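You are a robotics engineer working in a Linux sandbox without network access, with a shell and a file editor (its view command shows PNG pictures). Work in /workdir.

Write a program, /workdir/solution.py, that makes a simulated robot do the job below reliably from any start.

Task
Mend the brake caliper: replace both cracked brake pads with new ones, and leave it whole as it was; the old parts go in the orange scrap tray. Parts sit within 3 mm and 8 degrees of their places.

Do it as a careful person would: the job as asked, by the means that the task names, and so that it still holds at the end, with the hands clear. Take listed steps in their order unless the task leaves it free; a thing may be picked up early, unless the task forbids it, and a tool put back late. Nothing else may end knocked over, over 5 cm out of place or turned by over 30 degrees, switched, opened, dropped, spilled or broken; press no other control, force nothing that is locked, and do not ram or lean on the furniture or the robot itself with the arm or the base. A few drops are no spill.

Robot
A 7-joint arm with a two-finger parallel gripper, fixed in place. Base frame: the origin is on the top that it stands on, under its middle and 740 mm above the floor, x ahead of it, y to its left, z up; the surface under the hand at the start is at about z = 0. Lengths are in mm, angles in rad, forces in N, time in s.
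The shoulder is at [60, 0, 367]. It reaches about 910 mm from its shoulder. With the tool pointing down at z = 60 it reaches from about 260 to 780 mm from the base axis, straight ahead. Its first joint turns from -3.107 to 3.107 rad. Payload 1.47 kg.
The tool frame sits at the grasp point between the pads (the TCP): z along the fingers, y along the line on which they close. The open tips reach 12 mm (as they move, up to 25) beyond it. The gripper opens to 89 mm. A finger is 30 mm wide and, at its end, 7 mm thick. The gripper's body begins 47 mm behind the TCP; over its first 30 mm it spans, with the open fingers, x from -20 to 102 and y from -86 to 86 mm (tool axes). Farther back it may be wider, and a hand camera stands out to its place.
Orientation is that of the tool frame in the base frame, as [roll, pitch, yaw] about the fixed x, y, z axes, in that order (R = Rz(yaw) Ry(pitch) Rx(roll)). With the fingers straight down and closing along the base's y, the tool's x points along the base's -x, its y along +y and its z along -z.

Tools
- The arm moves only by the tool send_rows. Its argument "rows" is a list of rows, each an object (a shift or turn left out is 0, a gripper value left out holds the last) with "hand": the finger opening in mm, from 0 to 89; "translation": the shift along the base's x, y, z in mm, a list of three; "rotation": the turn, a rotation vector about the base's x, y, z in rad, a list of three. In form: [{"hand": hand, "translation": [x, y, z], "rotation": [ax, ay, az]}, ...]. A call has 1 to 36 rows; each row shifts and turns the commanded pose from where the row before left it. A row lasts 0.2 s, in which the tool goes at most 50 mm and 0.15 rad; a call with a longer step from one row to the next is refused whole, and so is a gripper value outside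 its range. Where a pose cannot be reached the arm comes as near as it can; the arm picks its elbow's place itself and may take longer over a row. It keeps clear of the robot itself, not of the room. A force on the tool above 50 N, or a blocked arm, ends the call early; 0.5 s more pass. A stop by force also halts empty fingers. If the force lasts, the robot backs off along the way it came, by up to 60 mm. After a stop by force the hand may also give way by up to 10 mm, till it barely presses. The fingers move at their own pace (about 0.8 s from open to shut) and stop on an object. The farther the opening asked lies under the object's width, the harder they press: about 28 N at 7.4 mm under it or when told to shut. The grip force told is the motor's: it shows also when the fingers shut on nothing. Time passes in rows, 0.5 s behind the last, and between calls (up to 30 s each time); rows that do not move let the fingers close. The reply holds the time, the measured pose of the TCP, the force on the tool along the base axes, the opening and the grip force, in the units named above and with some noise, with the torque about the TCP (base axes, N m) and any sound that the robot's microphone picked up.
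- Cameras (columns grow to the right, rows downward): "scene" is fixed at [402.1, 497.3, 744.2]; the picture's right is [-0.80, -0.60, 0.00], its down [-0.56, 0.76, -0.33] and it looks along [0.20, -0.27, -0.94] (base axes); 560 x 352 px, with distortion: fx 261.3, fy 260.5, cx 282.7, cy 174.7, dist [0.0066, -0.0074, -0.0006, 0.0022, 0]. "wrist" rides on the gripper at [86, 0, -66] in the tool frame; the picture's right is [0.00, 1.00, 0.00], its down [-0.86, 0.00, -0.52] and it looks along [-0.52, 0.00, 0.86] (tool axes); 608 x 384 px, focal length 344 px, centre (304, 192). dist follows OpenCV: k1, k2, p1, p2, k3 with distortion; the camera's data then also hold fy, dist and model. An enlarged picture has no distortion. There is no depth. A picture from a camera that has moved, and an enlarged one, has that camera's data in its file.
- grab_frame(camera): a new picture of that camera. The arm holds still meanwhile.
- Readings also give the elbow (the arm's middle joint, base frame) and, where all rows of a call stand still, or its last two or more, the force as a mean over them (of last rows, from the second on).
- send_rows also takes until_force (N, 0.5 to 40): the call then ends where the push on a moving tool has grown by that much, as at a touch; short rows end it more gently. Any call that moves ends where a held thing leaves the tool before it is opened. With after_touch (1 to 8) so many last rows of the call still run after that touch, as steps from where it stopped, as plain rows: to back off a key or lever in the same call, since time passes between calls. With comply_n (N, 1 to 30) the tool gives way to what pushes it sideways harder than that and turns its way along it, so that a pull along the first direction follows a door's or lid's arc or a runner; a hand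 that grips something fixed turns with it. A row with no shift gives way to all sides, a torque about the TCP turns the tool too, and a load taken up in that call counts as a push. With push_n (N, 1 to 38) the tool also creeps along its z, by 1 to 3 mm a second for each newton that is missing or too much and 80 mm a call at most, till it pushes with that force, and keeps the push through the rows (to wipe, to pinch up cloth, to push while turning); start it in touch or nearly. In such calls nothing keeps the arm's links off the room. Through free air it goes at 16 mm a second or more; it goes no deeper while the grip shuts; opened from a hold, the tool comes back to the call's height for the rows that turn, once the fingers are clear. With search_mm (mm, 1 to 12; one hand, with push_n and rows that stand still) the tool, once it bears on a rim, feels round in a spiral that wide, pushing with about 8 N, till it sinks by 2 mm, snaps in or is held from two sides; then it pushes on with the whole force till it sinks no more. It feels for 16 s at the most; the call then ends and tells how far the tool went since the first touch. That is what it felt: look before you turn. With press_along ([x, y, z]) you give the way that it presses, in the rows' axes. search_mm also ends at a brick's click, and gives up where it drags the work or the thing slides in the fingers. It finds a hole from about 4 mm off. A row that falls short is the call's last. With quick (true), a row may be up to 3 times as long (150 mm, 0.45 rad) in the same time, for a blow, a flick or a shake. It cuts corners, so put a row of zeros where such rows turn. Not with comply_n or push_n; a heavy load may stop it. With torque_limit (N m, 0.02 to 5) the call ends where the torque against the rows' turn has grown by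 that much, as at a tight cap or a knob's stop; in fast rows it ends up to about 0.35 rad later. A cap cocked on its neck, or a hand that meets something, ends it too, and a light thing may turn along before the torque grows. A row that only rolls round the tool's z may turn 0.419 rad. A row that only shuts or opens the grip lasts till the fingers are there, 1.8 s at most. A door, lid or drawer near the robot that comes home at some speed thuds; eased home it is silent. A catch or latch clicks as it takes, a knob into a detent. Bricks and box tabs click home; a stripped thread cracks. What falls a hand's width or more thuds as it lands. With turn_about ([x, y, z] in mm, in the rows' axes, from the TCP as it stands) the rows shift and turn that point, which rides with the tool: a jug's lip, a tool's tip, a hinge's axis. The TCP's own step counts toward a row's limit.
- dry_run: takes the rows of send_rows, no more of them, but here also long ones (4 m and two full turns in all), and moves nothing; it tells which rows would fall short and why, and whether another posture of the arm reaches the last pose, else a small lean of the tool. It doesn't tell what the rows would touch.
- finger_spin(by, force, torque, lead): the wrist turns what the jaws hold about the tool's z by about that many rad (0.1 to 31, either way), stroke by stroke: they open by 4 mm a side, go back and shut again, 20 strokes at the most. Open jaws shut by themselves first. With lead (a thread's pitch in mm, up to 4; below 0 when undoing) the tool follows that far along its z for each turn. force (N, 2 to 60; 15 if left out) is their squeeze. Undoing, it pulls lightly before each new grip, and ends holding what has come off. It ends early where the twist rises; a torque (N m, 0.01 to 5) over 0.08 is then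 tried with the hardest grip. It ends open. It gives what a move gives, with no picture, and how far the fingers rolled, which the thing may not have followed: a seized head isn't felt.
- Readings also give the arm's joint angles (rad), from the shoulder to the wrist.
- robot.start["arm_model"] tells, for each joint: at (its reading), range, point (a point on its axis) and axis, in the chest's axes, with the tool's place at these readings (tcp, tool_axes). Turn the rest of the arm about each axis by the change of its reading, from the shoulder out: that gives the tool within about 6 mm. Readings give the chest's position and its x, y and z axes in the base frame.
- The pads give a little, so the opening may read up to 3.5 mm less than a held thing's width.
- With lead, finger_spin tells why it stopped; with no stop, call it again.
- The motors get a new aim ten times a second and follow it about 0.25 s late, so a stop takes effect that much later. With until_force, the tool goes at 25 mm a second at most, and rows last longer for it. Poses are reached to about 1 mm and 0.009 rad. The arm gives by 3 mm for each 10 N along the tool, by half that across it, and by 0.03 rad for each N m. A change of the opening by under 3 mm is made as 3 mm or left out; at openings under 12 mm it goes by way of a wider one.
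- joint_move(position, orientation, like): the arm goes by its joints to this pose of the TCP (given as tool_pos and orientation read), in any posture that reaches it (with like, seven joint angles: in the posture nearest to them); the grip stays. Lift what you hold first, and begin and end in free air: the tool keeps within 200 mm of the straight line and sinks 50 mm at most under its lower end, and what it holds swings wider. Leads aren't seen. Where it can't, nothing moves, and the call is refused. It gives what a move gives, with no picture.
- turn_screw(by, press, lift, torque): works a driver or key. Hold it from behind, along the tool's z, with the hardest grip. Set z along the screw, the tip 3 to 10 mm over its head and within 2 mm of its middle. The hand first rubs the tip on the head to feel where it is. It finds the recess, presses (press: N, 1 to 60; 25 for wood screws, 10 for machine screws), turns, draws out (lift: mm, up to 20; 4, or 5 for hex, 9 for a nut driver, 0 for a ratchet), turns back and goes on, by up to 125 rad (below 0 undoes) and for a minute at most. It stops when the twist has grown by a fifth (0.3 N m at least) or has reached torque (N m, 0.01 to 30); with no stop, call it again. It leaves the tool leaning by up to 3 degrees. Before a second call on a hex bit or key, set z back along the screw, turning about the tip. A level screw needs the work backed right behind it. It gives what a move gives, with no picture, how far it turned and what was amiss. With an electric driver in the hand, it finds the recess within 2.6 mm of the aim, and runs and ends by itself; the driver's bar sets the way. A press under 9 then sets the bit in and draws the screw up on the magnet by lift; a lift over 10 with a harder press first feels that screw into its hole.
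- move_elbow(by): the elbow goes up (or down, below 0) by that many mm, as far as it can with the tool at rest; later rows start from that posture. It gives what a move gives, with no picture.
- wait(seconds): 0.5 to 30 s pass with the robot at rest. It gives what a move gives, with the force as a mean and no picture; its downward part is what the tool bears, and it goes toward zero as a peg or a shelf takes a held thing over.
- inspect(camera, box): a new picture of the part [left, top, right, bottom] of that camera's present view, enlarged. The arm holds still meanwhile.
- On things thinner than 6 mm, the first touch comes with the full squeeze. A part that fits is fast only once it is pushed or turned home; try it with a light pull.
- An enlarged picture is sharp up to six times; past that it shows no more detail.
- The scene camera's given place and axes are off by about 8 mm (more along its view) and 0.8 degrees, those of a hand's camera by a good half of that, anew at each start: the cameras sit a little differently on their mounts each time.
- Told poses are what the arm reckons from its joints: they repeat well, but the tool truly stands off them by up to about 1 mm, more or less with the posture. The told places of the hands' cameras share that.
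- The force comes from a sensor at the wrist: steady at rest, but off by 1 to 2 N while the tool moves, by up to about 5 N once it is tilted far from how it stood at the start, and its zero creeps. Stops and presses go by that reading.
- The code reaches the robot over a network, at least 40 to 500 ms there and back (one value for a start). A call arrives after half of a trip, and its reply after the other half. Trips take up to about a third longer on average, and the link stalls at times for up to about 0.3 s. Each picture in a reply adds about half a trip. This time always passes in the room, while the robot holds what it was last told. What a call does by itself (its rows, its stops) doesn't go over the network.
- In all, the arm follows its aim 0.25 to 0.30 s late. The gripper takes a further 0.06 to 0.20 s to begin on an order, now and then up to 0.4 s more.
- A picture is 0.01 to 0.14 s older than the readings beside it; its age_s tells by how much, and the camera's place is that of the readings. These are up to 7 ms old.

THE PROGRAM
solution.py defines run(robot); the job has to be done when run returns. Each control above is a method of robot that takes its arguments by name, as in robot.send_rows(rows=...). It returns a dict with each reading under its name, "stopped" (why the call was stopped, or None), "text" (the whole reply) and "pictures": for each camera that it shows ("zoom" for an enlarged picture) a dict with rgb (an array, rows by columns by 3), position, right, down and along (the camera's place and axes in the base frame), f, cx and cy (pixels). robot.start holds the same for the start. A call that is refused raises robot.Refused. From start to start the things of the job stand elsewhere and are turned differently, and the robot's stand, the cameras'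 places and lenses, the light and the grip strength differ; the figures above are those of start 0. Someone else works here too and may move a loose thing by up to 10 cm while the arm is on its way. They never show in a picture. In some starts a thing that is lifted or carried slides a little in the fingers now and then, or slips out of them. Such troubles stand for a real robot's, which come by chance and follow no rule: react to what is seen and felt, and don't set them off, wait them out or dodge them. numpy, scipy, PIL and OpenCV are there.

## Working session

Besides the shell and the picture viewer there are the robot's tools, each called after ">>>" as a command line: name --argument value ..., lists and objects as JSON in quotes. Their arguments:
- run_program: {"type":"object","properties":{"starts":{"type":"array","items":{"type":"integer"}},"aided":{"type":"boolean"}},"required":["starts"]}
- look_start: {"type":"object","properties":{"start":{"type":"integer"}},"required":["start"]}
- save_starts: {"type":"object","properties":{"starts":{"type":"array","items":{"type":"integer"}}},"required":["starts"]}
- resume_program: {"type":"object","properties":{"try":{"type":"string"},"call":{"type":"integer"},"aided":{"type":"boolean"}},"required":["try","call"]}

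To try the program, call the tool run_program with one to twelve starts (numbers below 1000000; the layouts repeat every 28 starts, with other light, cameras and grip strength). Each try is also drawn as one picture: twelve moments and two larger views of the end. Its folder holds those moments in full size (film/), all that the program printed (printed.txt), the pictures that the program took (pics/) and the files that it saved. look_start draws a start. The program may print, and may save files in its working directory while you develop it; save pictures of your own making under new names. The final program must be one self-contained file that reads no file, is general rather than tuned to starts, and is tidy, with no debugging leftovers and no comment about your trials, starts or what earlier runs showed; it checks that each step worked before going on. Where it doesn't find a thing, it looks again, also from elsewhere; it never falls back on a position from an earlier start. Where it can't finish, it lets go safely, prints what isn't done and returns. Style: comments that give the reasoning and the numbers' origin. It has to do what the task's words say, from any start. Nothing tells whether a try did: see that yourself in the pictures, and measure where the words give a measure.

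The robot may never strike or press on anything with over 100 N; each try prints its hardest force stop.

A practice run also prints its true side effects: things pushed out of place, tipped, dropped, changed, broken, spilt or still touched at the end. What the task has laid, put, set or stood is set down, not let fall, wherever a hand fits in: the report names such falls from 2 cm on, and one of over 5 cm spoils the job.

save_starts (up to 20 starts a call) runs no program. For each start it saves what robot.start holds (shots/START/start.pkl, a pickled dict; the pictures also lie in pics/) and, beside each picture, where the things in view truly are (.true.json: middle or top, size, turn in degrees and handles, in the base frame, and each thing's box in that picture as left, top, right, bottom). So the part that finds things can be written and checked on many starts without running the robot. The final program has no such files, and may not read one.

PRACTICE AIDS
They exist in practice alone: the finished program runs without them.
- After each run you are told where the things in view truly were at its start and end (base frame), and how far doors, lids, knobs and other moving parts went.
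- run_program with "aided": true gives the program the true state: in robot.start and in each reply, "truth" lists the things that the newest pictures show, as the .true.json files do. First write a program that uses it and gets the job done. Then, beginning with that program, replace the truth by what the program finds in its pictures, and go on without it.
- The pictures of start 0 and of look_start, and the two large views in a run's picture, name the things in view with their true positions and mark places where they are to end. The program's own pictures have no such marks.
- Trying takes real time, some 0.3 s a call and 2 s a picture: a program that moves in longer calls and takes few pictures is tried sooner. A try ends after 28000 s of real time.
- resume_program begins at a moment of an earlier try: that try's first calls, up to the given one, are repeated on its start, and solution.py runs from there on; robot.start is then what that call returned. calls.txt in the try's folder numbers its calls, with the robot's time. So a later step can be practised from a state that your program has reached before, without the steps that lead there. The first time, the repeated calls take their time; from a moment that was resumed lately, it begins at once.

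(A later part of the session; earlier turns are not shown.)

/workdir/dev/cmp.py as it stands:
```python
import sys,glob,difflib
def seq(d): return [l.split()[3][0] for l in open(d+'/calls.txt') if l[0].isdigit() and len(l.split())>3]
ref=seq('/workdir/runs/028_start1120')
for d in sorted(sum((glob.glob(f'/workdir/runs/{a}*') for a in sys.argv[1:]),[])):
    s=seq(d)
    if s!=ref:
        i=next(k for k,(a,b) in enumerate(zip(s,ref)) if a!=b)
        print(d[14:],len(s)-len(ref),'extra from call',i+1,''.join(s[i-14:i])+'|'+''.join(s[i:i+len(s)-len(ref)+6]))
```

>>> run_program --starts '[12330,13451,14572,15693,16814,17935,19056,20177,21298]'

```text
start 12330: the program ran to its end; ended at 406 s after 266 calls; force stops 0; side effects: none; picture: runs/029_start12330/film.png
truly, at the start (base frame, mm): new brake pad middle [185.0, 201.0, 52.0], turned 0.0 degrees; new brake pad middle [185.0, 259.0, 52.0], turned 180.0 degrees; pad pin middle [370.0, 222.0, 90.0], turned 0.0 degrees; cracked brake pad middle [370.0, 223.0, 78.0], turned 0.0 degrees; cracked brake pad middle [370.0, 237.0, 78.0], turned 180.0 degrees; scrap top [555.0, 230.0, 8.0], turned 0.0 degrees; leaflet middle [412.0, 463.0, 133.0], turned -6.0 degrees; brake caliper middle [370.0, 230.0, 51.0], turned 0.0 degrees; pad rack middle [185.0, 230.0, 16.0], turned 0.0 degrees; grey job tray middle [370.0, 230.0, 6.0], turned 0.0 degrees; orange scrap tray middle [555.0, 230.0, 17.0], turned 0.0 degrees; yellow cloth middle [-42.0, 316.0, 23.0], its own corners [[-139.0, 282.0, 1.0], [-41.0, 366.0, 1.0], [71.0, 286.0, 1.0], [37.0, 313.0, 19.0]], 18% lying open
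truly, at the end (base frame, mm): new brake pad middle [370.0, 223.0, 78.0], turned 0.0 degrees; new brake pad middle [370.0, 237.0, 78.0], turned -180.0 degrees; pad pin middle [370.0, 222.0, 90.0], turned 0.0 degrees; cracked brake pad middle [556.0, 257.0, 13.0], turned 0.0 degrees; cracked brake pad middle [556.0, 201.0, 15.0], turned 180.0 degrees; scrap top [555.0, 230.0, 8.0], turned 0.0 degrees; brake caliper middle [370.0, 230.0, 51.0], turned 0.0 degrees; grey job tray middle [370.0, 230.0, 6.0], turned 0.0 degrees; leaflet middle [412.0, 463.0, 133.0], turned -6.0 degrees; pad rack middle [185.0, 230.0, 16.0], turned 0.0 degrees; orange scrap tray middle [555.0, 230.0, 17.0], turned 0.0 degrees
Done: both pads are replaced, the pin is home and the cracked pads are in the scrap tray.

start 13451: the program ran to its end; ended at 323 s after 233 calls; force stops 0; side effects: none; picture: runs/029_start13451/film.png
truly, at the start (base frame, mm): new brake pad middle [235.0, 201.0, 52.0], turned 0.0 degrees; new brake pad middle [235.0, 259.0, 52.0], turned 180.0 degrees; pad pin middle [420.0, 222.0, 90.0], turned 0.0 degrees; cracked brake pad middle [420.0, 223.0, 78.0], turned 0.0 degrees; cracked brake pad middle [420.0, 237.0, 78.0], turned 180.0 degrees; scrap top [605.0, 230.0, 8.0], turned 0.0 degrees; leaflet middle [473.0, 499.0, 133.0], turned -15.0 degrees; brake caliper middle [420.0, 230.0, 51.0], turned 0.0 degrees; grey job tray middle [420.0, 230.0, 6.0], turned 0.0 degrees; pad rack middle [235.0, 230.0, 16.0], turned 0.0 degrees; orange scrap tray middle [605.0, 230.0, 17.0], turned 0.0 degrees
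truly, at the end (base frame, mm): new brake pad middle [421.0, 223.0, 78.0], turned 0.0 degrees; new brake pad middle [421.0, 237.0, 78.0], turned -180.0 degrees; pad pin middle [420.0, 222.0, 90.0], turned 0.0 degrees; cracked brake pad middle [606.0, 249.0, 13.0], turned 0.0 degrees; cracked brake pad middle [607.0, 204.0, 17.0], turned -180.0 degrees; scrap top [605.0, 230.0, 8.0], turned 0.0 degrees; brake caliper middle [420.0, 230.0, 51.0], turned 0.0 degrees; grey job tray middle [420.0, 230.0, 6.0], turned 0.0 degrees; pad rack middle [235.0, 230.0, 16.0], turned 0.0 degrees; orange scrap tray middle [605.0, 230.0, 17.0], turned 0.0 degrees
Done: both pads are replaced, the pin is home and the cracked pads are in the scrap tray.

start 14572: the program ran to its end; ended at 338 s after 233 calls; force stops 0; side effects: none; picture: runs/029_start14572/film.png
truly, at the start (base frame, mm): new brake pad middle [235.0, 201.0, 52.0], turned 0.0 degrees; new brake pad middle [235.0, 259.0, 52.0], turned 180.0 degrees; pad pin middle [420.0, 222.0, 90.0], turned 0.0 degrees; cracked brake pad middle [420.0, 223.0, 78.0], turned 0.0 degrees; cracked brake pad middle [420.0, 237.0, 78.0], turned 180.0 degrees; scrap top [605.0, 230.0, 8.0], turned 0.0 degrees; leaflet middle [413.0, 483.0, 133.0], turned -13.0 degrees; brake caliper middle [420.0, 230.0, 51.0], turned 0.0 degrees; pad rack middle [235.0, 230.0, 16.0], turned 0.0 degrees; grey job tray middle [420.0, 230.0, 6.0], turned 0.0 degrees; yellow cloth middle [8.0, 316.0, 23.0], its own corners [[-89.0, 282.0, 1.0], [9.0, 366.0, 1.0], [121.0, 286.0, 1.0], [87.0, 313.0, 19.0]], 18% lying open; orange scrap tray middle [605.0, 230.0, 17.0], turned 0.0 degrees
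truly, at the end (base frame, mm): new brake pad middle [420.0, 223.0, 78.0], turned 0.0 degrees; new brake pad middle [420.0, 237.0, 78.0], turned -180.0 degrees; pad pin middle [420.0, 222.0, 90.0], turned 0.0 degrees; cracked brake pad middle [606.0, 250.0, 13.0], turned 0.0 degrees; cracked brake pad middle [606.0, 207.0, 17.0], turned 180.0 degrees; scrap top [605.0, 230.0, 8.0], turned 0.0 degrees; brake caliper middle [420.0, 230.0, 51.0], turned 0.0 degrees; grey job tray middle [420.0, 230.0, 6.0], turned 0.0 degrees; leaflet middle [413.0, 483.0, 133.0], turned -13.0 degrees; pad rack middle [235.0, 230.0, 16.0], turned 0.0 degrees; orange scrap tray middle [605.0, 230.0, 17.0], turned 0.0 degrees
Done: both pads are replaced, the pin is home and the cracked pads are in the scrap tray.

start 15693: the program ran to its end; ended at 336 s after 233 calls; force stops 0; side effects: none; picture: runs/029_start15693/film.png
truly, at the start (base frame, mm): new brake pad middle [235.0, 201.0, 52.0], turned 0.0 degrees; new brake pad middle [235.0, 259.0, 52.0], turned 180.0 degrees; pad pin middle [420.0, 222.0, 90.0], turned 0.0 degrees; cracked brake pad middle [420.0, 223.0, 78.0], turned 0.0 degrees; cracked brake pad middle [420.0, 237.0, 78.0], turned 180.0 degrees; scrap top [605.0, 230.0, 8.0], turned 0.0 degrees; brake caliper middle [420.0, 230.0, 51.0], turned 0.0 degrees; grey job tray middle [420.0, 230.0, 6.0], turned 0.0 degrees; orange scrap tray middle [605.0, 230.0, 17.0], turned 0.0 degrees; pad rack middle [235.0, 230.0, 16.0], turned 0.0 degrees
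truly, at the end (base frame, mm): new brake pad middle [419.0, 223.0, 78.0], turned 0.0 degrees; new brake pad middle [420.0, 237.0, 78.0], turned -180.0 degrees; pad pin middle [420.0, 222.0, 90.0], turned 0.0 degrees; cracked brake pad middle [606.0, 250.0, 13.0], turned 0.0 degrees; cracked brake pad middle [605.0, 205.0, 17.0], turned 178.0 degrees; scrap top [605.0, 230.0, 8.0], turned 0.0 degrees; brake caliper middle [420.0, 230.0, 51.0], turned 0.0 degrees; leaflet middle [460.0, 438.0, 133.0], turned 0.0 degrees; grey job tray middle [420.0, 230.0, 6.0], turned 0.0 degrees; pad rack middle [235.0, 231.0, 16.0], turned 0.0 degrees; orange scrap tray middle [605.0, 230.0, 17.0], turned 0.0 degrees
Done: both pads are replaced, the pin is home and the cracked pads are in the scrap tray.

start 16814: the program ran to its end; ended at 323 s after 233 calls; force stops 0; side effects: none; picture: runs/029_start16814/film.png
truly, at the start (base frame, mm): new brake pad middle [235.0, 151.0, 52.0], turned 0.0 degrees; new brake pad middle [235.0, 209.0, 52.0], turned 180.0 degrees; pad pin middle [420.0, 172.0, 90.0], turned 0.0 degrees; cracked brake pad middle [420.0, 173.0, 78.0], turned 0.0 degrees; cracked brake pad middle [420.0, 187.0, 78.0], turned 180.0 degrees; scrap top [605.0, 180.0, 8.0], turned 0.0 degrees; brake caliper middle [420.0, 180.0, 51.0], turned 0.0 degrees; grey job tray middle [420.0, 180.0, 6.0], turned 0.0 degrees; pad rack middle [235.0, 180.0, 16.0], turned 0.0 degrees; leaflet middle [369.0, 407.0, 133.0], turned -6.0 degrees; orange scrap tray middle [605.0, 180.0, 17.0], turned 0.0 degrees
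truly, at the end (base frame, mm): new brake pad middle [420.0, 173.0, 78.0], turned 0.0 degrees; new brake pad middle [420.0, 187.0, 78.0], turned -180.0 degrees; pad pin middle [420.0, 172.0, 90.0], turned 0.0 degrees; cracked brake pad middle [606.0, 208.0, 13.0], turned 0.0 degrees; cracked brake pad middle [606.0, 161.0, 17.0], turned 180.0 degrees; scrap top [605.0, 180.0, 8.0], turned 0.0 degrees; brake caliper middle [420.0, 180.0, 51.0], turned 0.0 degrees; leaflet middle [369.0, 407.0, 133.0], turned -6.0 degrees; grey job tray middle [420.0, 180.0, 6.0], turned 0.0 degrees; pad rack middle [235.0, 180.0, 16.0], turned 0.0 degrees; orange scrap tray middle [605.0, 180.0, 17.0], turned 0.0 degrees
Done: both pads are replaced, the pin is home and the cracked pads are in the scrap tray.

start 17935: the program ran to its end; ended at 331 s after 233 calls; force stops 0; side effects: none; picture: runs/029_start17935/film.png
truly, at the start (base frame, mm): new brake pad middle [185.0, 151.0, 52.0], turned 0.0 degrees; new brake pad middle [185.0, 209.0, 52.0], turned 180.0 degrees; pad pin middle [370.0, 172.0, 90.0], turned 0.0 degrees; cracked brake pad middle [370.0, 173.0, 78.0], turned 0.0 degrees; cracked brake pad middle [370.0, 187.0, 78.0], turned 180.0 degrees; scrap top [555.0, 180.0, 8.0], turned 0.0 degrees
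truly, at the end (base frame, mm): new brake pad middle [370.0, 173.0, 78.0], turned 0.0 degrees; new brake pad middle [370.0, 187.0, 78.0], turned 180.0 degrees; pad pin middle [370.0, 172.0, 90.0], turned 0.0 degrees; cracked brake pad middle [556.0, 207.0, 13.0], turned 0.0 degrees; cracked brake pad middle [556.0, 164.0, 17.0], turned -180.0 degrees; scrap top [555.0, 180.0, 8.0], turned 0.0 degrees; brake caliper middle [370.0, 180.0, 51.0], turned 0.0 degrees; grey job tray middle [370.0, 180.0, 6.0], turned 0.0 degrees; leaflet middle [445.0, 407.0, 133.0], turned 1.0 degrees; pad rack middle [185.0, 180.0, 16.0], turned 0.0 degrees; orange scrap tray middle [555.0, 180.0, 17.0], turned 0.0 degrees
Done: both pads are replaced, the pin is home and the cracked pads are in the scrap tray.

start 19056: the program ran to its end; ended at 309 s after 233 calls; force stops 0; side effects: none; picture: runs/029_start19056/film.png
truly, at the start (base frame, mm): new brake pad middle [235.0, 201.0, 52.0], turned 0.0 degrees; new brake pad middle [235.0, 259.0, 52.0], turned 180.0 degrees; pad pin middle [420.0, 222.0, 90.0], turned 0.0 degrees; cracked brake pad middle [420.0, 223.0, 78.0], turned 0.0 degrees; cracked brake pad middle [420.0, 237.0, 78.0], turned 180.0 degrees; scrap top [605.0, 230.0, 8.0], turned 0.0 degrees; brake caliper middle [420.0, 230.0, 51.0], turned 0.0 degrees; grey job tray middle [420.0, 230.0, 6.0], turned 0.0 degrees; orange scrap tray middle [605.0, 230.0, 17.0], turned 0.0 degrees; leaflet middle [375.0, 447.0, 133.0], turned 2.0 degrees; pad rack middle [235.0, 230.0, 16.0], turned 0.0 degrees
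truly, at the end (base frame, mm): new brake pad middle [420.0, 223.0, 78.0], turned 0.0 degrees; new brake pad middle [420.0, 237.0, 78.0], turned 180.0 degrees; pad pin middle [420.0, 222.0, 90.0], turned 0.0 degrees; cracked brake pad middle [606.0, 257.0, 13.0], turned 0.0 degrees; cracked brake pad middle [607.0, 201.0, 14.0], turned 179.0 degrees; scrap top [605.0, 230.0, 8.0], turned 0.0 degrees; brake caliper middle [420.0, 230.0, 51.0], turned 0.0 degrees; leaflet middle [375.0, 447.0, 133.0], turned 2.0 degrees; grey job tray middle [420.0, 230.0, 6.0], turned 0.0 degrees; pad rack middle [235.0, 230.0, 16.0], turned 0.0 degrees; orange scrap tray middle [605.0, 230.0, 17.0], turned 0.0 degrees
Done: both pads are replaced, the pin is home and the cracked pads are in the scrap tray.

start 20177: the program ran to its end; ended at 435 s after 233 calls; force stops 0; side effects: none; picture: runs/029_start20177/film.png
truly, at the start (base frame, mm): new brake pad middle [185.0, 201.0, 52.0], turned 0.0 degrees; new brake pad middle [185.0, 259.0, 52.0], turned 180.0 degrees; pad pin middle [370.0, 222.0, 90.0], turned 0.0 degrees; cracked brake pad middle [370.0, 223.0, 78.0], turned 0.0 degrees; cracked brake pad middle [370.0, 237.0, 78.0], turned 180.0 degrees; scrap top [555.0, 230.0, 8.0], turned 0.0 degrees; adjuster nut middle [730.0, 36.0, 13.0], turned 0.0 degrees; brake caliper middle [370.0, 230.0, 51.0], turned 0.0 degrees; orange scrap tray middle [555.0, 230.0, 17.0], turned 0.0 degrees; grey job tray middle [370.0, 230.0, 6.0], turned 0.0 degrees
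truly, at the end (base frame, mm): new brake pad middle [370.0, 223.0, 78.0], turned 0.0 degrees; new brake pad middle [370.0, 238.0, 78.0], turned -180.0 degrees; pad pin middle [370.0, 222.0, 90.0], turned 0.0 degrees; cracked brake pad middle [557.0, 251.0, 13.0], turned 0.0 degrees; cracked brake pad middle [557.0, 202.0, 17.0], turned 180.0 degrees; scrap top [555.0, 230.0, 8.0], turned 0.0 degrees; brake caliper middle [370.0, 230.0, 51.0], turned 0.0 degrees; grey job tray middle [370.0, 230.0, 6.0], turned 0.0 degrees; leaflet middle [463.0, 510.0, 133.0], turned -1.0 degrees; pad rack middle [185.0, 230.0, 16.0], turned 0.0 degrees; orange scrap tray middle [555.0, 230.0, 17.0], turned 0.0 degrees
Done: both pads are replaced, the pin is home and the cracked pads are in the scrap tray.

start 21298: the program ran to its end; ended at 332 s after 233 calls; force stops 0; side effects: none; picture: runs/029_start21298/film.png
truly, at the start (base frame, mm): new brake pad middle [235.0, 201.0, 52.0], turned 0.0 degrees; new brake pad middle [235.0, 259.0, 52.0], turned 180.0 degrees; pad pin middle [420.0, 222.0, 90.0], turned 0.0 degrees; cracked brake pad middle [420.0, 223.0, 78.0], turned 0.0 degrees; cracked brake pad middle [420.0, 237.0, 78.0], turned 180.0 degrees; scrap top [605.0, 230.0, 8.0], turned 0.0 degrees; brake caliper middle [420.0, 230.0, 51.0], turned 0.0 degrees; grey job tray middle [420.0, 230.0, 6.0], turned 0.0 degrees; orange scrap tray middle [605.0, 230.0, 17.0], turned 0.0 degrees; adjuster nut middle [780.0, 36.0, 13.0], turned 0.0 degrees; pad rack middle [235.0, 230.0, 16.0], turned 0.0 degrees
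truly, at the end (base frame, mm): new brake pad middle [420.0, 223.0, 78.0], turned 0.0 degrees; new brake pad middle [420.0, 237.0, 78.0], turned -180.0 degrees; pad pin middle [420.0, 222.0, 90.0], turned 0.0 degrees; cracked brake pad middle [606.0, 251.0, 13.0], turned -1.0 degrees; cracked brake pad middle [607.0, 202.0, 17.0], turned 180.0 degrees; scrap top [605.0, 230.0, 8.0], turned 0.0 degrees; brake caliper middle [420.0, 230.0, 51.0], turned 0.0 degrees; grey job tray middle [420.0, 230.0, 6.0], turned 0.0 degrees; leaflet middle [528.0, 481.0, 133.0], turned -6.0 degrees; pad rack middle [235.0, 230.0, 16.0], turned 0.0 degrees; orange scrap tray middle [605.0, 230.0, 17.0], turned 0.0 degrees
Done: both pads are replaced, the pin is home and the cracked pads are in the scrap tray.
```

```bash
cd /workdir && python3 dev/cmp.py 029
```

```text
029_start12330 33 extra from call 69 sjwgjwgsssssss|sjwgjwgjwgjwgjwgjwgsjwgjwgsssssssjwgwgi
```

```bash
cd /workdir && cmp solution.py /tmp/solution_028.py && echo same && wc -l solution.py && sed -n 1,60p solution.py && grep -n -i -E "open\(|import |truth|start [0-9]|run [0-9]|trial|debug" solution.py
```

```text
same
1202 solution.py
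"""Mends the brake caliper: draws its pin, scraps both cracked pads, fits the new ones, pushes the pin home.

Everything is found by fitting the edges of simple solid models to the hand camera's pictures. That
camera's mounting error is larger than a pad's play in its slot, so it is first measured on the
caliper itself. Moves that may touch something are slow and end at a light push, and a look
confirms each step before the next begins. Lengths are in mm, forces in N and turns in degrees.
"""
from collections import namedtuple
from contextlib import suppress
from itertools import product

import cv2
import numpy as np
from scipy.ndimage import gaussian_filter, maximum_filter
from scipy.spatial import ConvexHull
from scipy.spatial.transform import Rotation

X, Y, Z = np.eye(3)


class Trouble(Exception):
    """A step that could not be done, even after trying again."""


# ---------------------------------------------------------------- poses (4 x 4, mm)

def pose(position=(0, 0, 0), rotation=np.eye(3)):
    T = np.eye(4)
    T[:3, :3], T[:3, 3] = rotation, position
    return T


def shift(x, y, z):
    return pose((x, y, z))


def turn(axis, degrees, about=(0, 0, 0)):
    R = Rotation.from_rotvec(np.radians(degrees) * np.asarray(axis, float)).as_matrix()
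    return pose(about - R @ about, R)


def nudge(six):
    """The pose of a shift (three numbers) and a rotation vector (three more)."""
    return pose(six[:3], cv2.Rodrigues(np.array(six[3:], float))[0])


def inverse(T):
    return pose(-T[:3, :3].T @ T[:3, 3], T[:3, :3].T)


def apply(T, points):
    return np.asarray(points, float) @ T[:3, :3].T + T[:3, 3]


def difference(A, B):
    """Shift and rotation vector, in base axes, that lead from pose A to pose B."""
    return B[:3, 3] - A[:3, 3], Rotation.from_matrix(B[:3, :3] @ A[:3, :3].T).as_rotvec()


def apart(A, B, point=(0, 0, 0)):
8:from collections import namedtuple
9:from contextlib import suppress
10:from itertools import product
12:import cv2
13:import numpy as np
14:from scipy.ndimage import gaussian_filter, maximum_filter
15:from scipy.spatial import ConvexHull
16:from scipy.spatial.transform import Rotation
592:    def open(self, width):
598:        self.open(0)
765:        self.arm.open(89)  # open fingers hide the least
970:        arm.open(width + SPREAD)
983:        self.arm.open(width + SPREAD)
1093:        self.arm.open(TAB_WIDTH + SPREAD)
```

>>> run_program --starts '[22419,23540,24661,25782,26903,28024,29145,30266,31387]'

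```text
start 22419: the program ran to its end; ended at 417 s after 233 calls; force stops 0; side effects: none; picture: runs/030_start22419/film.png
truly, at the start (base frame, mm): new brake pad middle [235.0, 201.0, 52.0], turned 0.0 degrees; new brake pad middle [235.0, 259.0, 52.0], turned 180.0 degrees; pad pin middle [420.0, 222.0, 90.0], turned 0.0 degrees; cracked brake pad middle [420.0, 223.0, 78.0], turned 0.0 degrees; cracked brake pad middle [420.0, 237.0, 78.0], turned 180.0 degrees; scrap top [605.0, 230.0, 8.0], turned 0.0 degrees; brake caliper middle [420.0, 230.0, 51.0], turned 0.0 degrees; grey job tray middle [420.0, 230.0, 6.0], turned 0.0 degrees
truly, at the end (base frame, mm): new brake pad middle [420.0, 223.0, 78.0], turned 0.0 degrees; new brake pad middle [420.0, 237.0, 78.0], turned -180.0 degrees; pad pin middle [420.0, 222.0, 90.0], turned 0.0 degrees; cracked brake pad middle [607.0, 250.0, 13.0], turned -1.0 degrees; cracked brake pad middle [606.0, 212.0, 17.0], turned 179.0 degrees; scrap top [605.0, 230.0, 8.0], turned 0.0 degrees; brake caliper middle [420.0, 230.0, 51.0], turned 0.0 degrees; grey job tray middle [420.0, 230.0, 6.0], turned 0.0 degrees; pad rack middle [235.0, 230.0, 16.0], turned 0.0 degrees; orange scrap tray middle [605.0, 230.0, 17.0], turned 0.0 degrees; leaflet middle [535.0, 518.0, 133.0], turned -17.0 degrees
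Done: both pads are replaced, the pin is home and the cracked pads are in the scrap tray.

start 23540: the program ran to its end; ended at 321 s after 233 calls; force stops 0; side effects: none; picture: runs/030_start23540/film.png
truly, at the start (base frame, mm): new brake pad middle [235.0, 151.0, 52.0], turned 0.0 degrees; new brake pad middle [235.0, 209.0, 52.0], turned 180.0 degrees; pad pin middle [420.0, 172.0, 90.0], turned 0.0 degrees; cracked brake pad middle [420.0, 173.0, 78.0], turned 0.0 degrees; cracked brake pad middle [420.0, 187.0, 78.0], turned 180.0 degrees; scrap top [605.0, 180.0, 8.0], turned 0.0 degrees; pad rack middle [235.0, 180.0, 16.0], turned 0.0 degrees; brake caliper middle [420.0, 180.0, 51.0], turned 0.0 degrees; leaflet middle [448.0, 450.0, 133.0], turned -4.0 degrees; grey job tray middle [420.0, 180.0, 6.0], turned 0.0 degrees; yellow cloth middle [8.0, 266.0, 23.0], its own corners [[-89.0, 232.0, 1.0], [9.0, 316.0, 1.0], [121.0, 236.0, 1.0], [87.0, 263.0, 19.0]], 18% lying open
truly, at the end (base frame, mm): new brake pad middle [421.0, 173.0, 78.0], turned 0.0 degrees; new brake pad middle [420.0, 187.0, 78.0], turned -180.0 degrees; pad pin middle [420.0, 172.0, 90.0], turned 0.0 degrees; cracked brake pad middle [607.0, 201.0, 13.0], turned 1.0 degrees; cracked brake pad middle [607.0, 154.0, 17.0], turned 180.0 degrees; scrap top [605.0, 180.0, 8.0], turned 0.0 degrees; brake caliper middle [420.0, 180.0, 51.0], turned 0.0 degrees; grey job tray middle [420.0, 180.0, 6.0], turned 0.0 degrees; leaflet middle [448.0, 450.0, 133.0], turned -4.0 degrees; pad rack middle [235.0, 180.0, 16.0], turned 0.0 degrees; orange scrap tray middle [605.0, 180.0, 17.0], turned 0.0 degrees
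Done: both pads are replaced, the pin is home and the cracked pads are in the scrap tray.

start 24661: the program ran to its end; ended at 316 s after 233 calls; force stops 0; side effects: none; picture: runs/030_start24661/film.png
truly, at the start (base frame, mm): new brake pad middle [235.0, 201.0, 52.0], turned 0.0 degrees; new brake pad middle [235.0, 259.0, 52.0], turned 180.0 degrees; pad pin middle [420.0, 222.0, 90.0], turned 0.0 degrees; cracked brake pad middle [420.0, 223.0, 78.0], turned 0.0 degrees; cracked brake pad middle [420.0, 237.0, 78.0], turned 180.0 degrees; scrap top [605.0, 230.0, 8.0], turned 0.0 degrees; leaflet middle [415.0, 455.0, 133.0], turned -7.0 degrees; yellow cloth middle [8.0, 316.0, 23.0], its own corners [[-89.0, 282.0, 1.0], [9.0, 366.0, 1.0], [121.0, 286.0, 1.0], [87.0, 313.0, 19.0]], 18% lying open; pad rack middle [235.0, 230.0, 16.0], turned 0.0 degrees; brake caliper middle [420.0, 230.0, 51.0], turned 0.0 degrees; grey job tray middle [420.0, 230.0, 6.0], turned 0.0 degrees
truly, at the end (base frame, mm): new brake pad middle [420.0, 223.0, 78.0], turned 0.0 degrees; new brake pad middle [420.0, 237.0, 78.0], turned 180.0 degrees; pad pin middle [420.0, 222.0, 90.0], turned 0.0 degrees; cracked brake pad middle [603.0, 254.0, 13.0], turned 0.0 degrees; cracked brake pad middle [603.0, 204.0, 17.0], turned -180.0 degrees; scrap top [605.0, 230.0, 8.0], turned 0.0 degrees; brake caliper middle [420.0, 230.0, 51.0], turned 0.0 degrees; leaflet middle [415.0, 455.0, 133.0], turned -7.0 degrees; grey job tray middle [420.0, 230.0, 6.0], turned 0.0 degrees; pad rack middle [235.0, 230.0, 16.0], turned 0.0 degrees; orange scrap tray middle [605.0, 230.0, 17.0], turned 0.0 degrees
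Done: both pads are replaced, the pin is home and the cracked pads are in the scrap tray.

start 25782: the program ran to its end; ended at 332 s after 233 calls; force stops 0; side effects: none; picture: runs/030_start25782/film.png
truly, at the start (base frame, mm): new brake pad middle [235.0, 151.0, 52.0], turned 0.0 degrees; new brake pad middle [235.0, 209.0, 52.0], turned 180.0 degrees; pad pin middle [420.0, 172.0, 90.0], turned 0.0 degrees; cracked brake pad middle [420.0, 173.0, 78.0], turned 0.0 degrees; cracked brake pad middle [420.0, 187.0, 78.0], turned 180.0 degrees; scrap top [605.0, 180.0, 8.0], turned 0.0 degrees; brake caliper middle [420.0, 180.0, 51.0], turned 0.0 degrees; grey job tray middle [420.0, 180.0, 6.0], turned 0.0 degrees; orange scrap tray middle [605.0, 180.0, 17.0], turned 0.0 degrees; adjuster nut middle [780.0, -14.0, 13.0], turned 0.0 degrees; pad rack middle [235.0, 180.0, 16.0], turned 0.0 degrees
truly, at the end (base frame, mm): new brake pad middle [420.0, 173.0, 78.0], turned 0.0 degrees; new brake pad middle [420.0, 187.0, 78.0], turned 180.0 degrees; pad pin middle [420.0, 172.0, 90.0], turned 0.0 degrees; cracked brake pad middle [607.0, 201.0, 13.0], turned 0.0 degrees; cracked brake pad middle [606.0, 157.0, 17.0], turned 179.0 degrees; scrap top [605.0, 180.0, 8.0], turned 0.0 degrees; brake caliper middle [420.0, 180.0, 51.0], turned 0.0 degrees; leaflet middle [343.0, 394.0, 133.0], turned 1.0 degrees; grey job tray middle [420.0, 180.0, 6.0], turned 0.0 degrees; pad rack middle [235.0, 180.0, 16.0], turned 0.0 degrees; orange scrap tray middle [605.0, 180.0, 17.0], turned 0.0 degrees
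Done: both pads are replaced, the pin is home and the cracked pads are in the scrap tray.

start 26903: the program ran to its end; ended at 330 s after 247 calls; force stops 0; side effects: none; picture: runs/030_start26903/film.png
truly, at the start (base frame, mm): new brake pad middle [238.0, 47.0, 52.0], turned -45.0 degrees; new brake pad middle [278.0, 88.0, 52.0], turned 135.0 degrees; pad pin middle [383.0, -69.0, 90.0], turned -45.0 degrees; cracked brake pad middle [384.0, -69.0, 78.0], turned -45.0 degrees; cracked brake pad middle [394.0, -58.0, 78.0], turned 135.0 degrees; scrap top [520.0, -194.0, 8.0], turned -45.0 degrees; brake caliper middle [389.0, -63.0, 51.0], turned -45.0 degrees; pad rack middle [258.0, 67.0, 16.0], turned -45.0 degrees; grey job tray middle [389.0, -63.0, 6.0], turned -45.0 degrees; leaflet middle [681.0, 54.0, 133.0], turned -29.0 degrees
truly, at the end (base frame, mm): new brake pad middle [384.0, -69.0, 78.0], turned -45.0 degrees; new brake pad middle [394.0, -58.0, 78.0], turned 135.0 degrees; pad pin middle [383.0, -69.0, 90.0], turned -45.0 degrees; cracked brake pad middle [540.0, -177.0, 13.0], turned -45.0 degrees; cracked brake pad middle [514.0, -203.0, 17.0], turned 135.0 degrees; scrap top [520.0, -194.0, 8.0], turned -45.0 degrees; brake caliper middle [389.0, -63.0, 51.0], turned -45.0 degrees; grey job tray middle [389.0, -63.0, 6.0], turned -45.0 degrees; pad rack middle [258.0, 67.0, 16.0], turned -45.0 degrees; orange scrap tray middle [520.0, -194.0, 17.0], turned -45.0 degrees; leaflet middle [681.0, 54.0, 133.0], turned -29.0 degrees
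Done: both pads are replaced, the pin is home and the cracked pads are in the scrap tray.

start 28024: the program ran to its end; ended at 357 s after 247 calls; force stops 0; side effects: none; picture: runs/030_start28024/film.png
truly, at the start (base frame, mm): new brake pad middle [235.0, 201.0, 52.0], turned 0.0 degrees; new brake pad middle [235.0, 259.0, 52.0], turned 180.0 degrees; pad pin middle [420.0, 222.0, 90.0], turned 0.0 degrees; cracked brake pad middle [420.0, 223.0, 78.0], turned 0.0 degrees; cracked brake pad middle [420.0, 237.0, 78.0], turned 180.0 degrees; scrap top [605.0, 230.0, 8.0], turned 0.0 degrees; brake caliper middle [420.0, 230.0, 51.0], turned 0.0 degrees; grey job tray middle [420.0, 230.0, 6.0], turned 0.0 degrees; orange scrap tray middle [605.0, 230.0, 17.0], turned 0.0 degrees; pad rack middle [235.0, 230.0, 16.0], turned 0.0 degrees; leaflet middle [351.0, 454.0, 133.0], turned -5.0 degrees; adjuster nut middle [780.0, 36.0, 13.0], turned 0.0 degrees; inner release ramp middle [806.0, 97.0, 12.0], turned 155.0 degrees
truly, at the end (base frame, mm): new brake pad middle [420.0, 223.0, 78.0], turned 0.0 degrees; new brake pad middle [420.0, 237.0, 78.0], turned 180.0 degrees; pad pin middle [420.0, 222.0, 90.0], turned 0.0 degrees; cracked brake pad middle [606.0, 250.0, 13.0], turned 0.0 degrees; cracked brake pad middle [606.0, 207.0, 17.0], turned 179.0 degrees; scrap top [605.0, 230.0, 8.0], turned 0.0 degrees; brake caliper middle [420.0, 230.0, 51.0], turned 0.0 degrees; grey job tray middle [420.0, 230.0, 6.0], turned 0.0 degrees; leaflet middle [351.0, 454.0, 133.0], turned -5.0 degrees; pad rack middle [235.0, 229.0, 16.0], turned 0.0 degrees; orange scrap tray middle [605.0, 230.0, 17.0], turned 0.0 degrees
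Done: both pads are replaced, the pin is home and the cracked pads are in the scrap tray.

start 29145: the program ran to its end; ended at 335 s after 233 calls; force stops 0; side effects: none; picture: runs/030_start29145/film.png
truly, at the start (base frame, mm): new brake pad middle [235.0, 201.0, 52.0], turned 0.0 degrees; new brake pad middle [235.0, 259.0, 52.0], turned 180.0 degrees; pad pin middle [420.0, 222.0, 90.0], turned 0.0 degrees; cracked brake pad middle [420.0, 223.0, 78.0], turned 0.0 degrees; cracked brake pad middle [420.0, 237.0, 78.0], turned 180.0 degrees; scrap top [605.0, 230.0, 8.0], turned 0.0 degrees; leaflet middle [483.0, 520.0, 133.0], turned -3.0 degrees; yellow cloth middle [8.0, 316.0, 23.0], its own corners [[-89.0, 282.0, 1.0], [9.0, 366.0, 1.0], [121.0, 286.0, 1.0], [87.0, 313.0, 19.0]], 18% lying open; pad rack middle [235.0, 230.0, 16.0], turned 0.0 degrees; brake caliper middle [420.0, 230.0, 51.0], turned 0.0 degrees; grey job tray middle [420.0, 230.0, 6.0], turned 0.0 degrees
truly, at the end (base frame, mm): new brake pad middle [420.0, 223.0, 78.0], turned 0.0 degrees; new brake pad middle [420.0, 237.0, 78.0], turned -180.0 degrees; pad pin middle [420.0, 222.0, 90.0], turned 0.0 degrees; cracked brake pad middle [607.0, 251.0, 13.0], turned -1.0 degrees; cracked brake pad middle [608.0, 201.0, 17.0], turned -180.0 degrees; scrap top [605.0, 230.0, 8.0], turned 0.0 degrees; brake caliper middle [420.0, 230.0, 51.0], turned 0.0 degrees; grey job tray middle [420.0, 230.0, 6.0], turned 0.0 degrees; leaflet middle [483.0, 520.0, 133.0], turned -3.0 degrees; pad rack middle [235.0, 230.0, 16.0], turned 0.0 degrees; orange scrap tray middle [605.0, 230.0, 17.0], turned 0.0 degrees
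Done: both pads are replaced, the pin is home and the cracked pads are in the scrap tray.

start 30266: the program ran to its end; ended at 333 s after 233 calls; force stops 0; side effects: none; picture: runs/030_start30266/film.png
truly, at the start (base frame, mm): new brake pad middle [235.0, 201.0, 52.0], turned 0.0 degrees; new brake pad middle [235.0, 259.0, 52.0], turned 180.0 degrees; pad pin middle [420.0, 222.0, 90.0], turned 0.0 degrees; cracked brake pad middle [420.0, 223.0, 78.0], turned 0.0 degrees; cracked brake pad middle [420.0, 237.0, 78.0], turned 180.0 degrees; scrap top [605.0, 230.0, 8.0], turned 0.0 degrees; leaflet middle [402.0, 449.0, 133.0], turned 3.0 degrees; yellow cloth middle [8.0, 316.0, 23.0], its own corners [[-89.0, 282.0, 1.0], [9.0, 366.0, 1.0], [121.0, 286.0, 1.0], [87.0, 313.0, 19.0]], 18% lying open; pad rack middle [235.0, 230.0, 16.0], turned 0.0 degrees
truly, at the end (base frame, mm): new brake pad middle [420.0, 223.0, 78.0], turned 0.0 degrees; new brake pad middle [421.0, 237.0, 78.0], turned -180.0 degrees; pad pin middle [420.0, 222.0, 90.0], turned 0.0 degrees; cracked brake pad middle [607.0, 253.0, 13.0], turned 0.0 degrees; cracked brake pad middle [607.0, 201.0, 17.0], turned 180.0 degrees; scrap top [605.0, 230.0, 8.0], turned 0.0 degrees; brake caliper middle [420.0, 230.0, 51.0], turned 0.0 degrees; leaflet middle [402.0, 449.0, 133.0], turned 3.0 degrees; grey job tray middle [420.0, 230.0, 6.0], turned 0.0 degrees; pad rack middle [235.0, 230.0, 16.0], turned 0.0 degrees; orange scrap tray middle [605.0, 230.0, 17.0], turned 0.0 degrees
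Done: both pads are replaced, the pin is home and the cracked pads are in the scrap tray.

start 31387: the program ran to its end; ended at 329 s after 233 calls; force stops 0; side effects: none; picture: runs/030_start31387/film.png
truly, at the start (base frame, mm): new brake pad middle [235.0, 201.0, 52.0], turned 0.0 degrees; new brake pad middle [235.0, 259.0, 52.0], turned 180.0 degrees; pad pin middle [420.0, 222.0, 90.0], turned 0.0 degrees; cracked brake pad middle [420.0, 223.0, 78.0], turned 0.0 degrees; cracked brake pad middle [420.0, 237.0, 78.0], turned 180.0 degrees; scrap top [605.0, 230.0, 8.0], turned 0.0 degrees; leaflet middle [416.0, 493.0, 133.0], turned 10.0 degrees; brake caliper middle [420.0, 230.0, 51.0], turned 0.0 degrees; grey job tray middle [420.0, 230.0, 6.0], turned 0.0 degrees; orange scrap tray middle [605.0, 230.0, 17.0], turned 0.0 degrees; pad rack middle [235.0, 230.0, 16.0], turned 0.0 degrees
truly, at the end (base frame, mm): new brake pad middle [420.0, 223.0, 78.0], turned 0.0 degrees; new brake pad middle [420.0, 237.0, 78.0], turned -180.0 degrees; pad pin middle [420.0, 222.0, 90.0], turned 0.0 degrees; cracked brake pad middle [607.0, 249.0, 13.0], turned 1.0 degrees; cracked brake pad middle [607.0, 205.0, 17.0], turned 180.0 degrees; scrap top [605.0, 230.0, 8.0], turned 0.0 degrees; brake caliper middle [420.0, 230.0, 51.0], turned 0.0 degrees; grey job tray middle [420.0, 230.0, 6.0], turned 0.0 degrees; leaflet middle [416.0, 493.0, 133.0], turned 10.0 degrees; pad rack middle [235.0, 230.0, 16.0], turned 0.0 degrees; orange scrap tray middle [605.0, 230.0, 17.0], turned 0.0 degrees
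Done: both pads are replaced, the pin is home and the cracked pads are in the scrap tray.
```

```bash
cd /workdir && python3 dev/cmp.py 030; python3 dev/cmp.py 028; python3 dev/cmp.py 029; cat dev/cmp.py; for s in 26903 28024; do echo == $s; cat runs/030_start$s/printed.txt; done; head -5 runs/030_start26903/calls.txt
```

```text
030_start26903 14 extra from call 155 jwgjwgwgijssss|jwgjwgwgijsssssjwgjw
030_start28024 14 extra from call 190 jwgjwgwgijssss|jwgjwgwgijsssssjwgjw
028_start8967 33 extra from call 69 sjwgjwgsssssss|sjwgjwgjwgjwgjwgjwgsjwgjwgsssssssjwgwgi
029_start12330 33 extra from call 69 sjwgjwgsssssss|sjwgjwgjwgjwgjwgjwgsjwgjwgsssssssjwgwgi
import sys,glob,difflib
def seq(d): return [l.split()[3][0] for l in open(d+'/calls.txt') if l[0].isdigit() and len(l.split())>3]
ref=seq('/workdir/runs/028_start1120')
for d in sorted(sum((glob.glob(f'/workdir/runs/{a}*') for a in sys.argv[1:]),[])):
    s=seq(d)
    if s!=ref:
        i=next(k for k,(a,b) in enumerate(zip(s,ref)) if a!=b)
        print(d[14:],len(s)-len(ref),'extra from call',i+1,''.join(s[i-14:i])+'|'+''.join(s[i:i+len(s)-len(ref)+6]))
== 26903
Done: both pads are replaced, the pin is home and the cracked pads are in the scrap tray.
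== 28024
Done: both pads are replaced, the pin is home and the cracked pads are in the scrap tray.
1 1.2 s send_rows
2 8.1 s joint_move
3 9.1 s wait
4 9.2 s grab_frame
5 19.2 s joint_move
```

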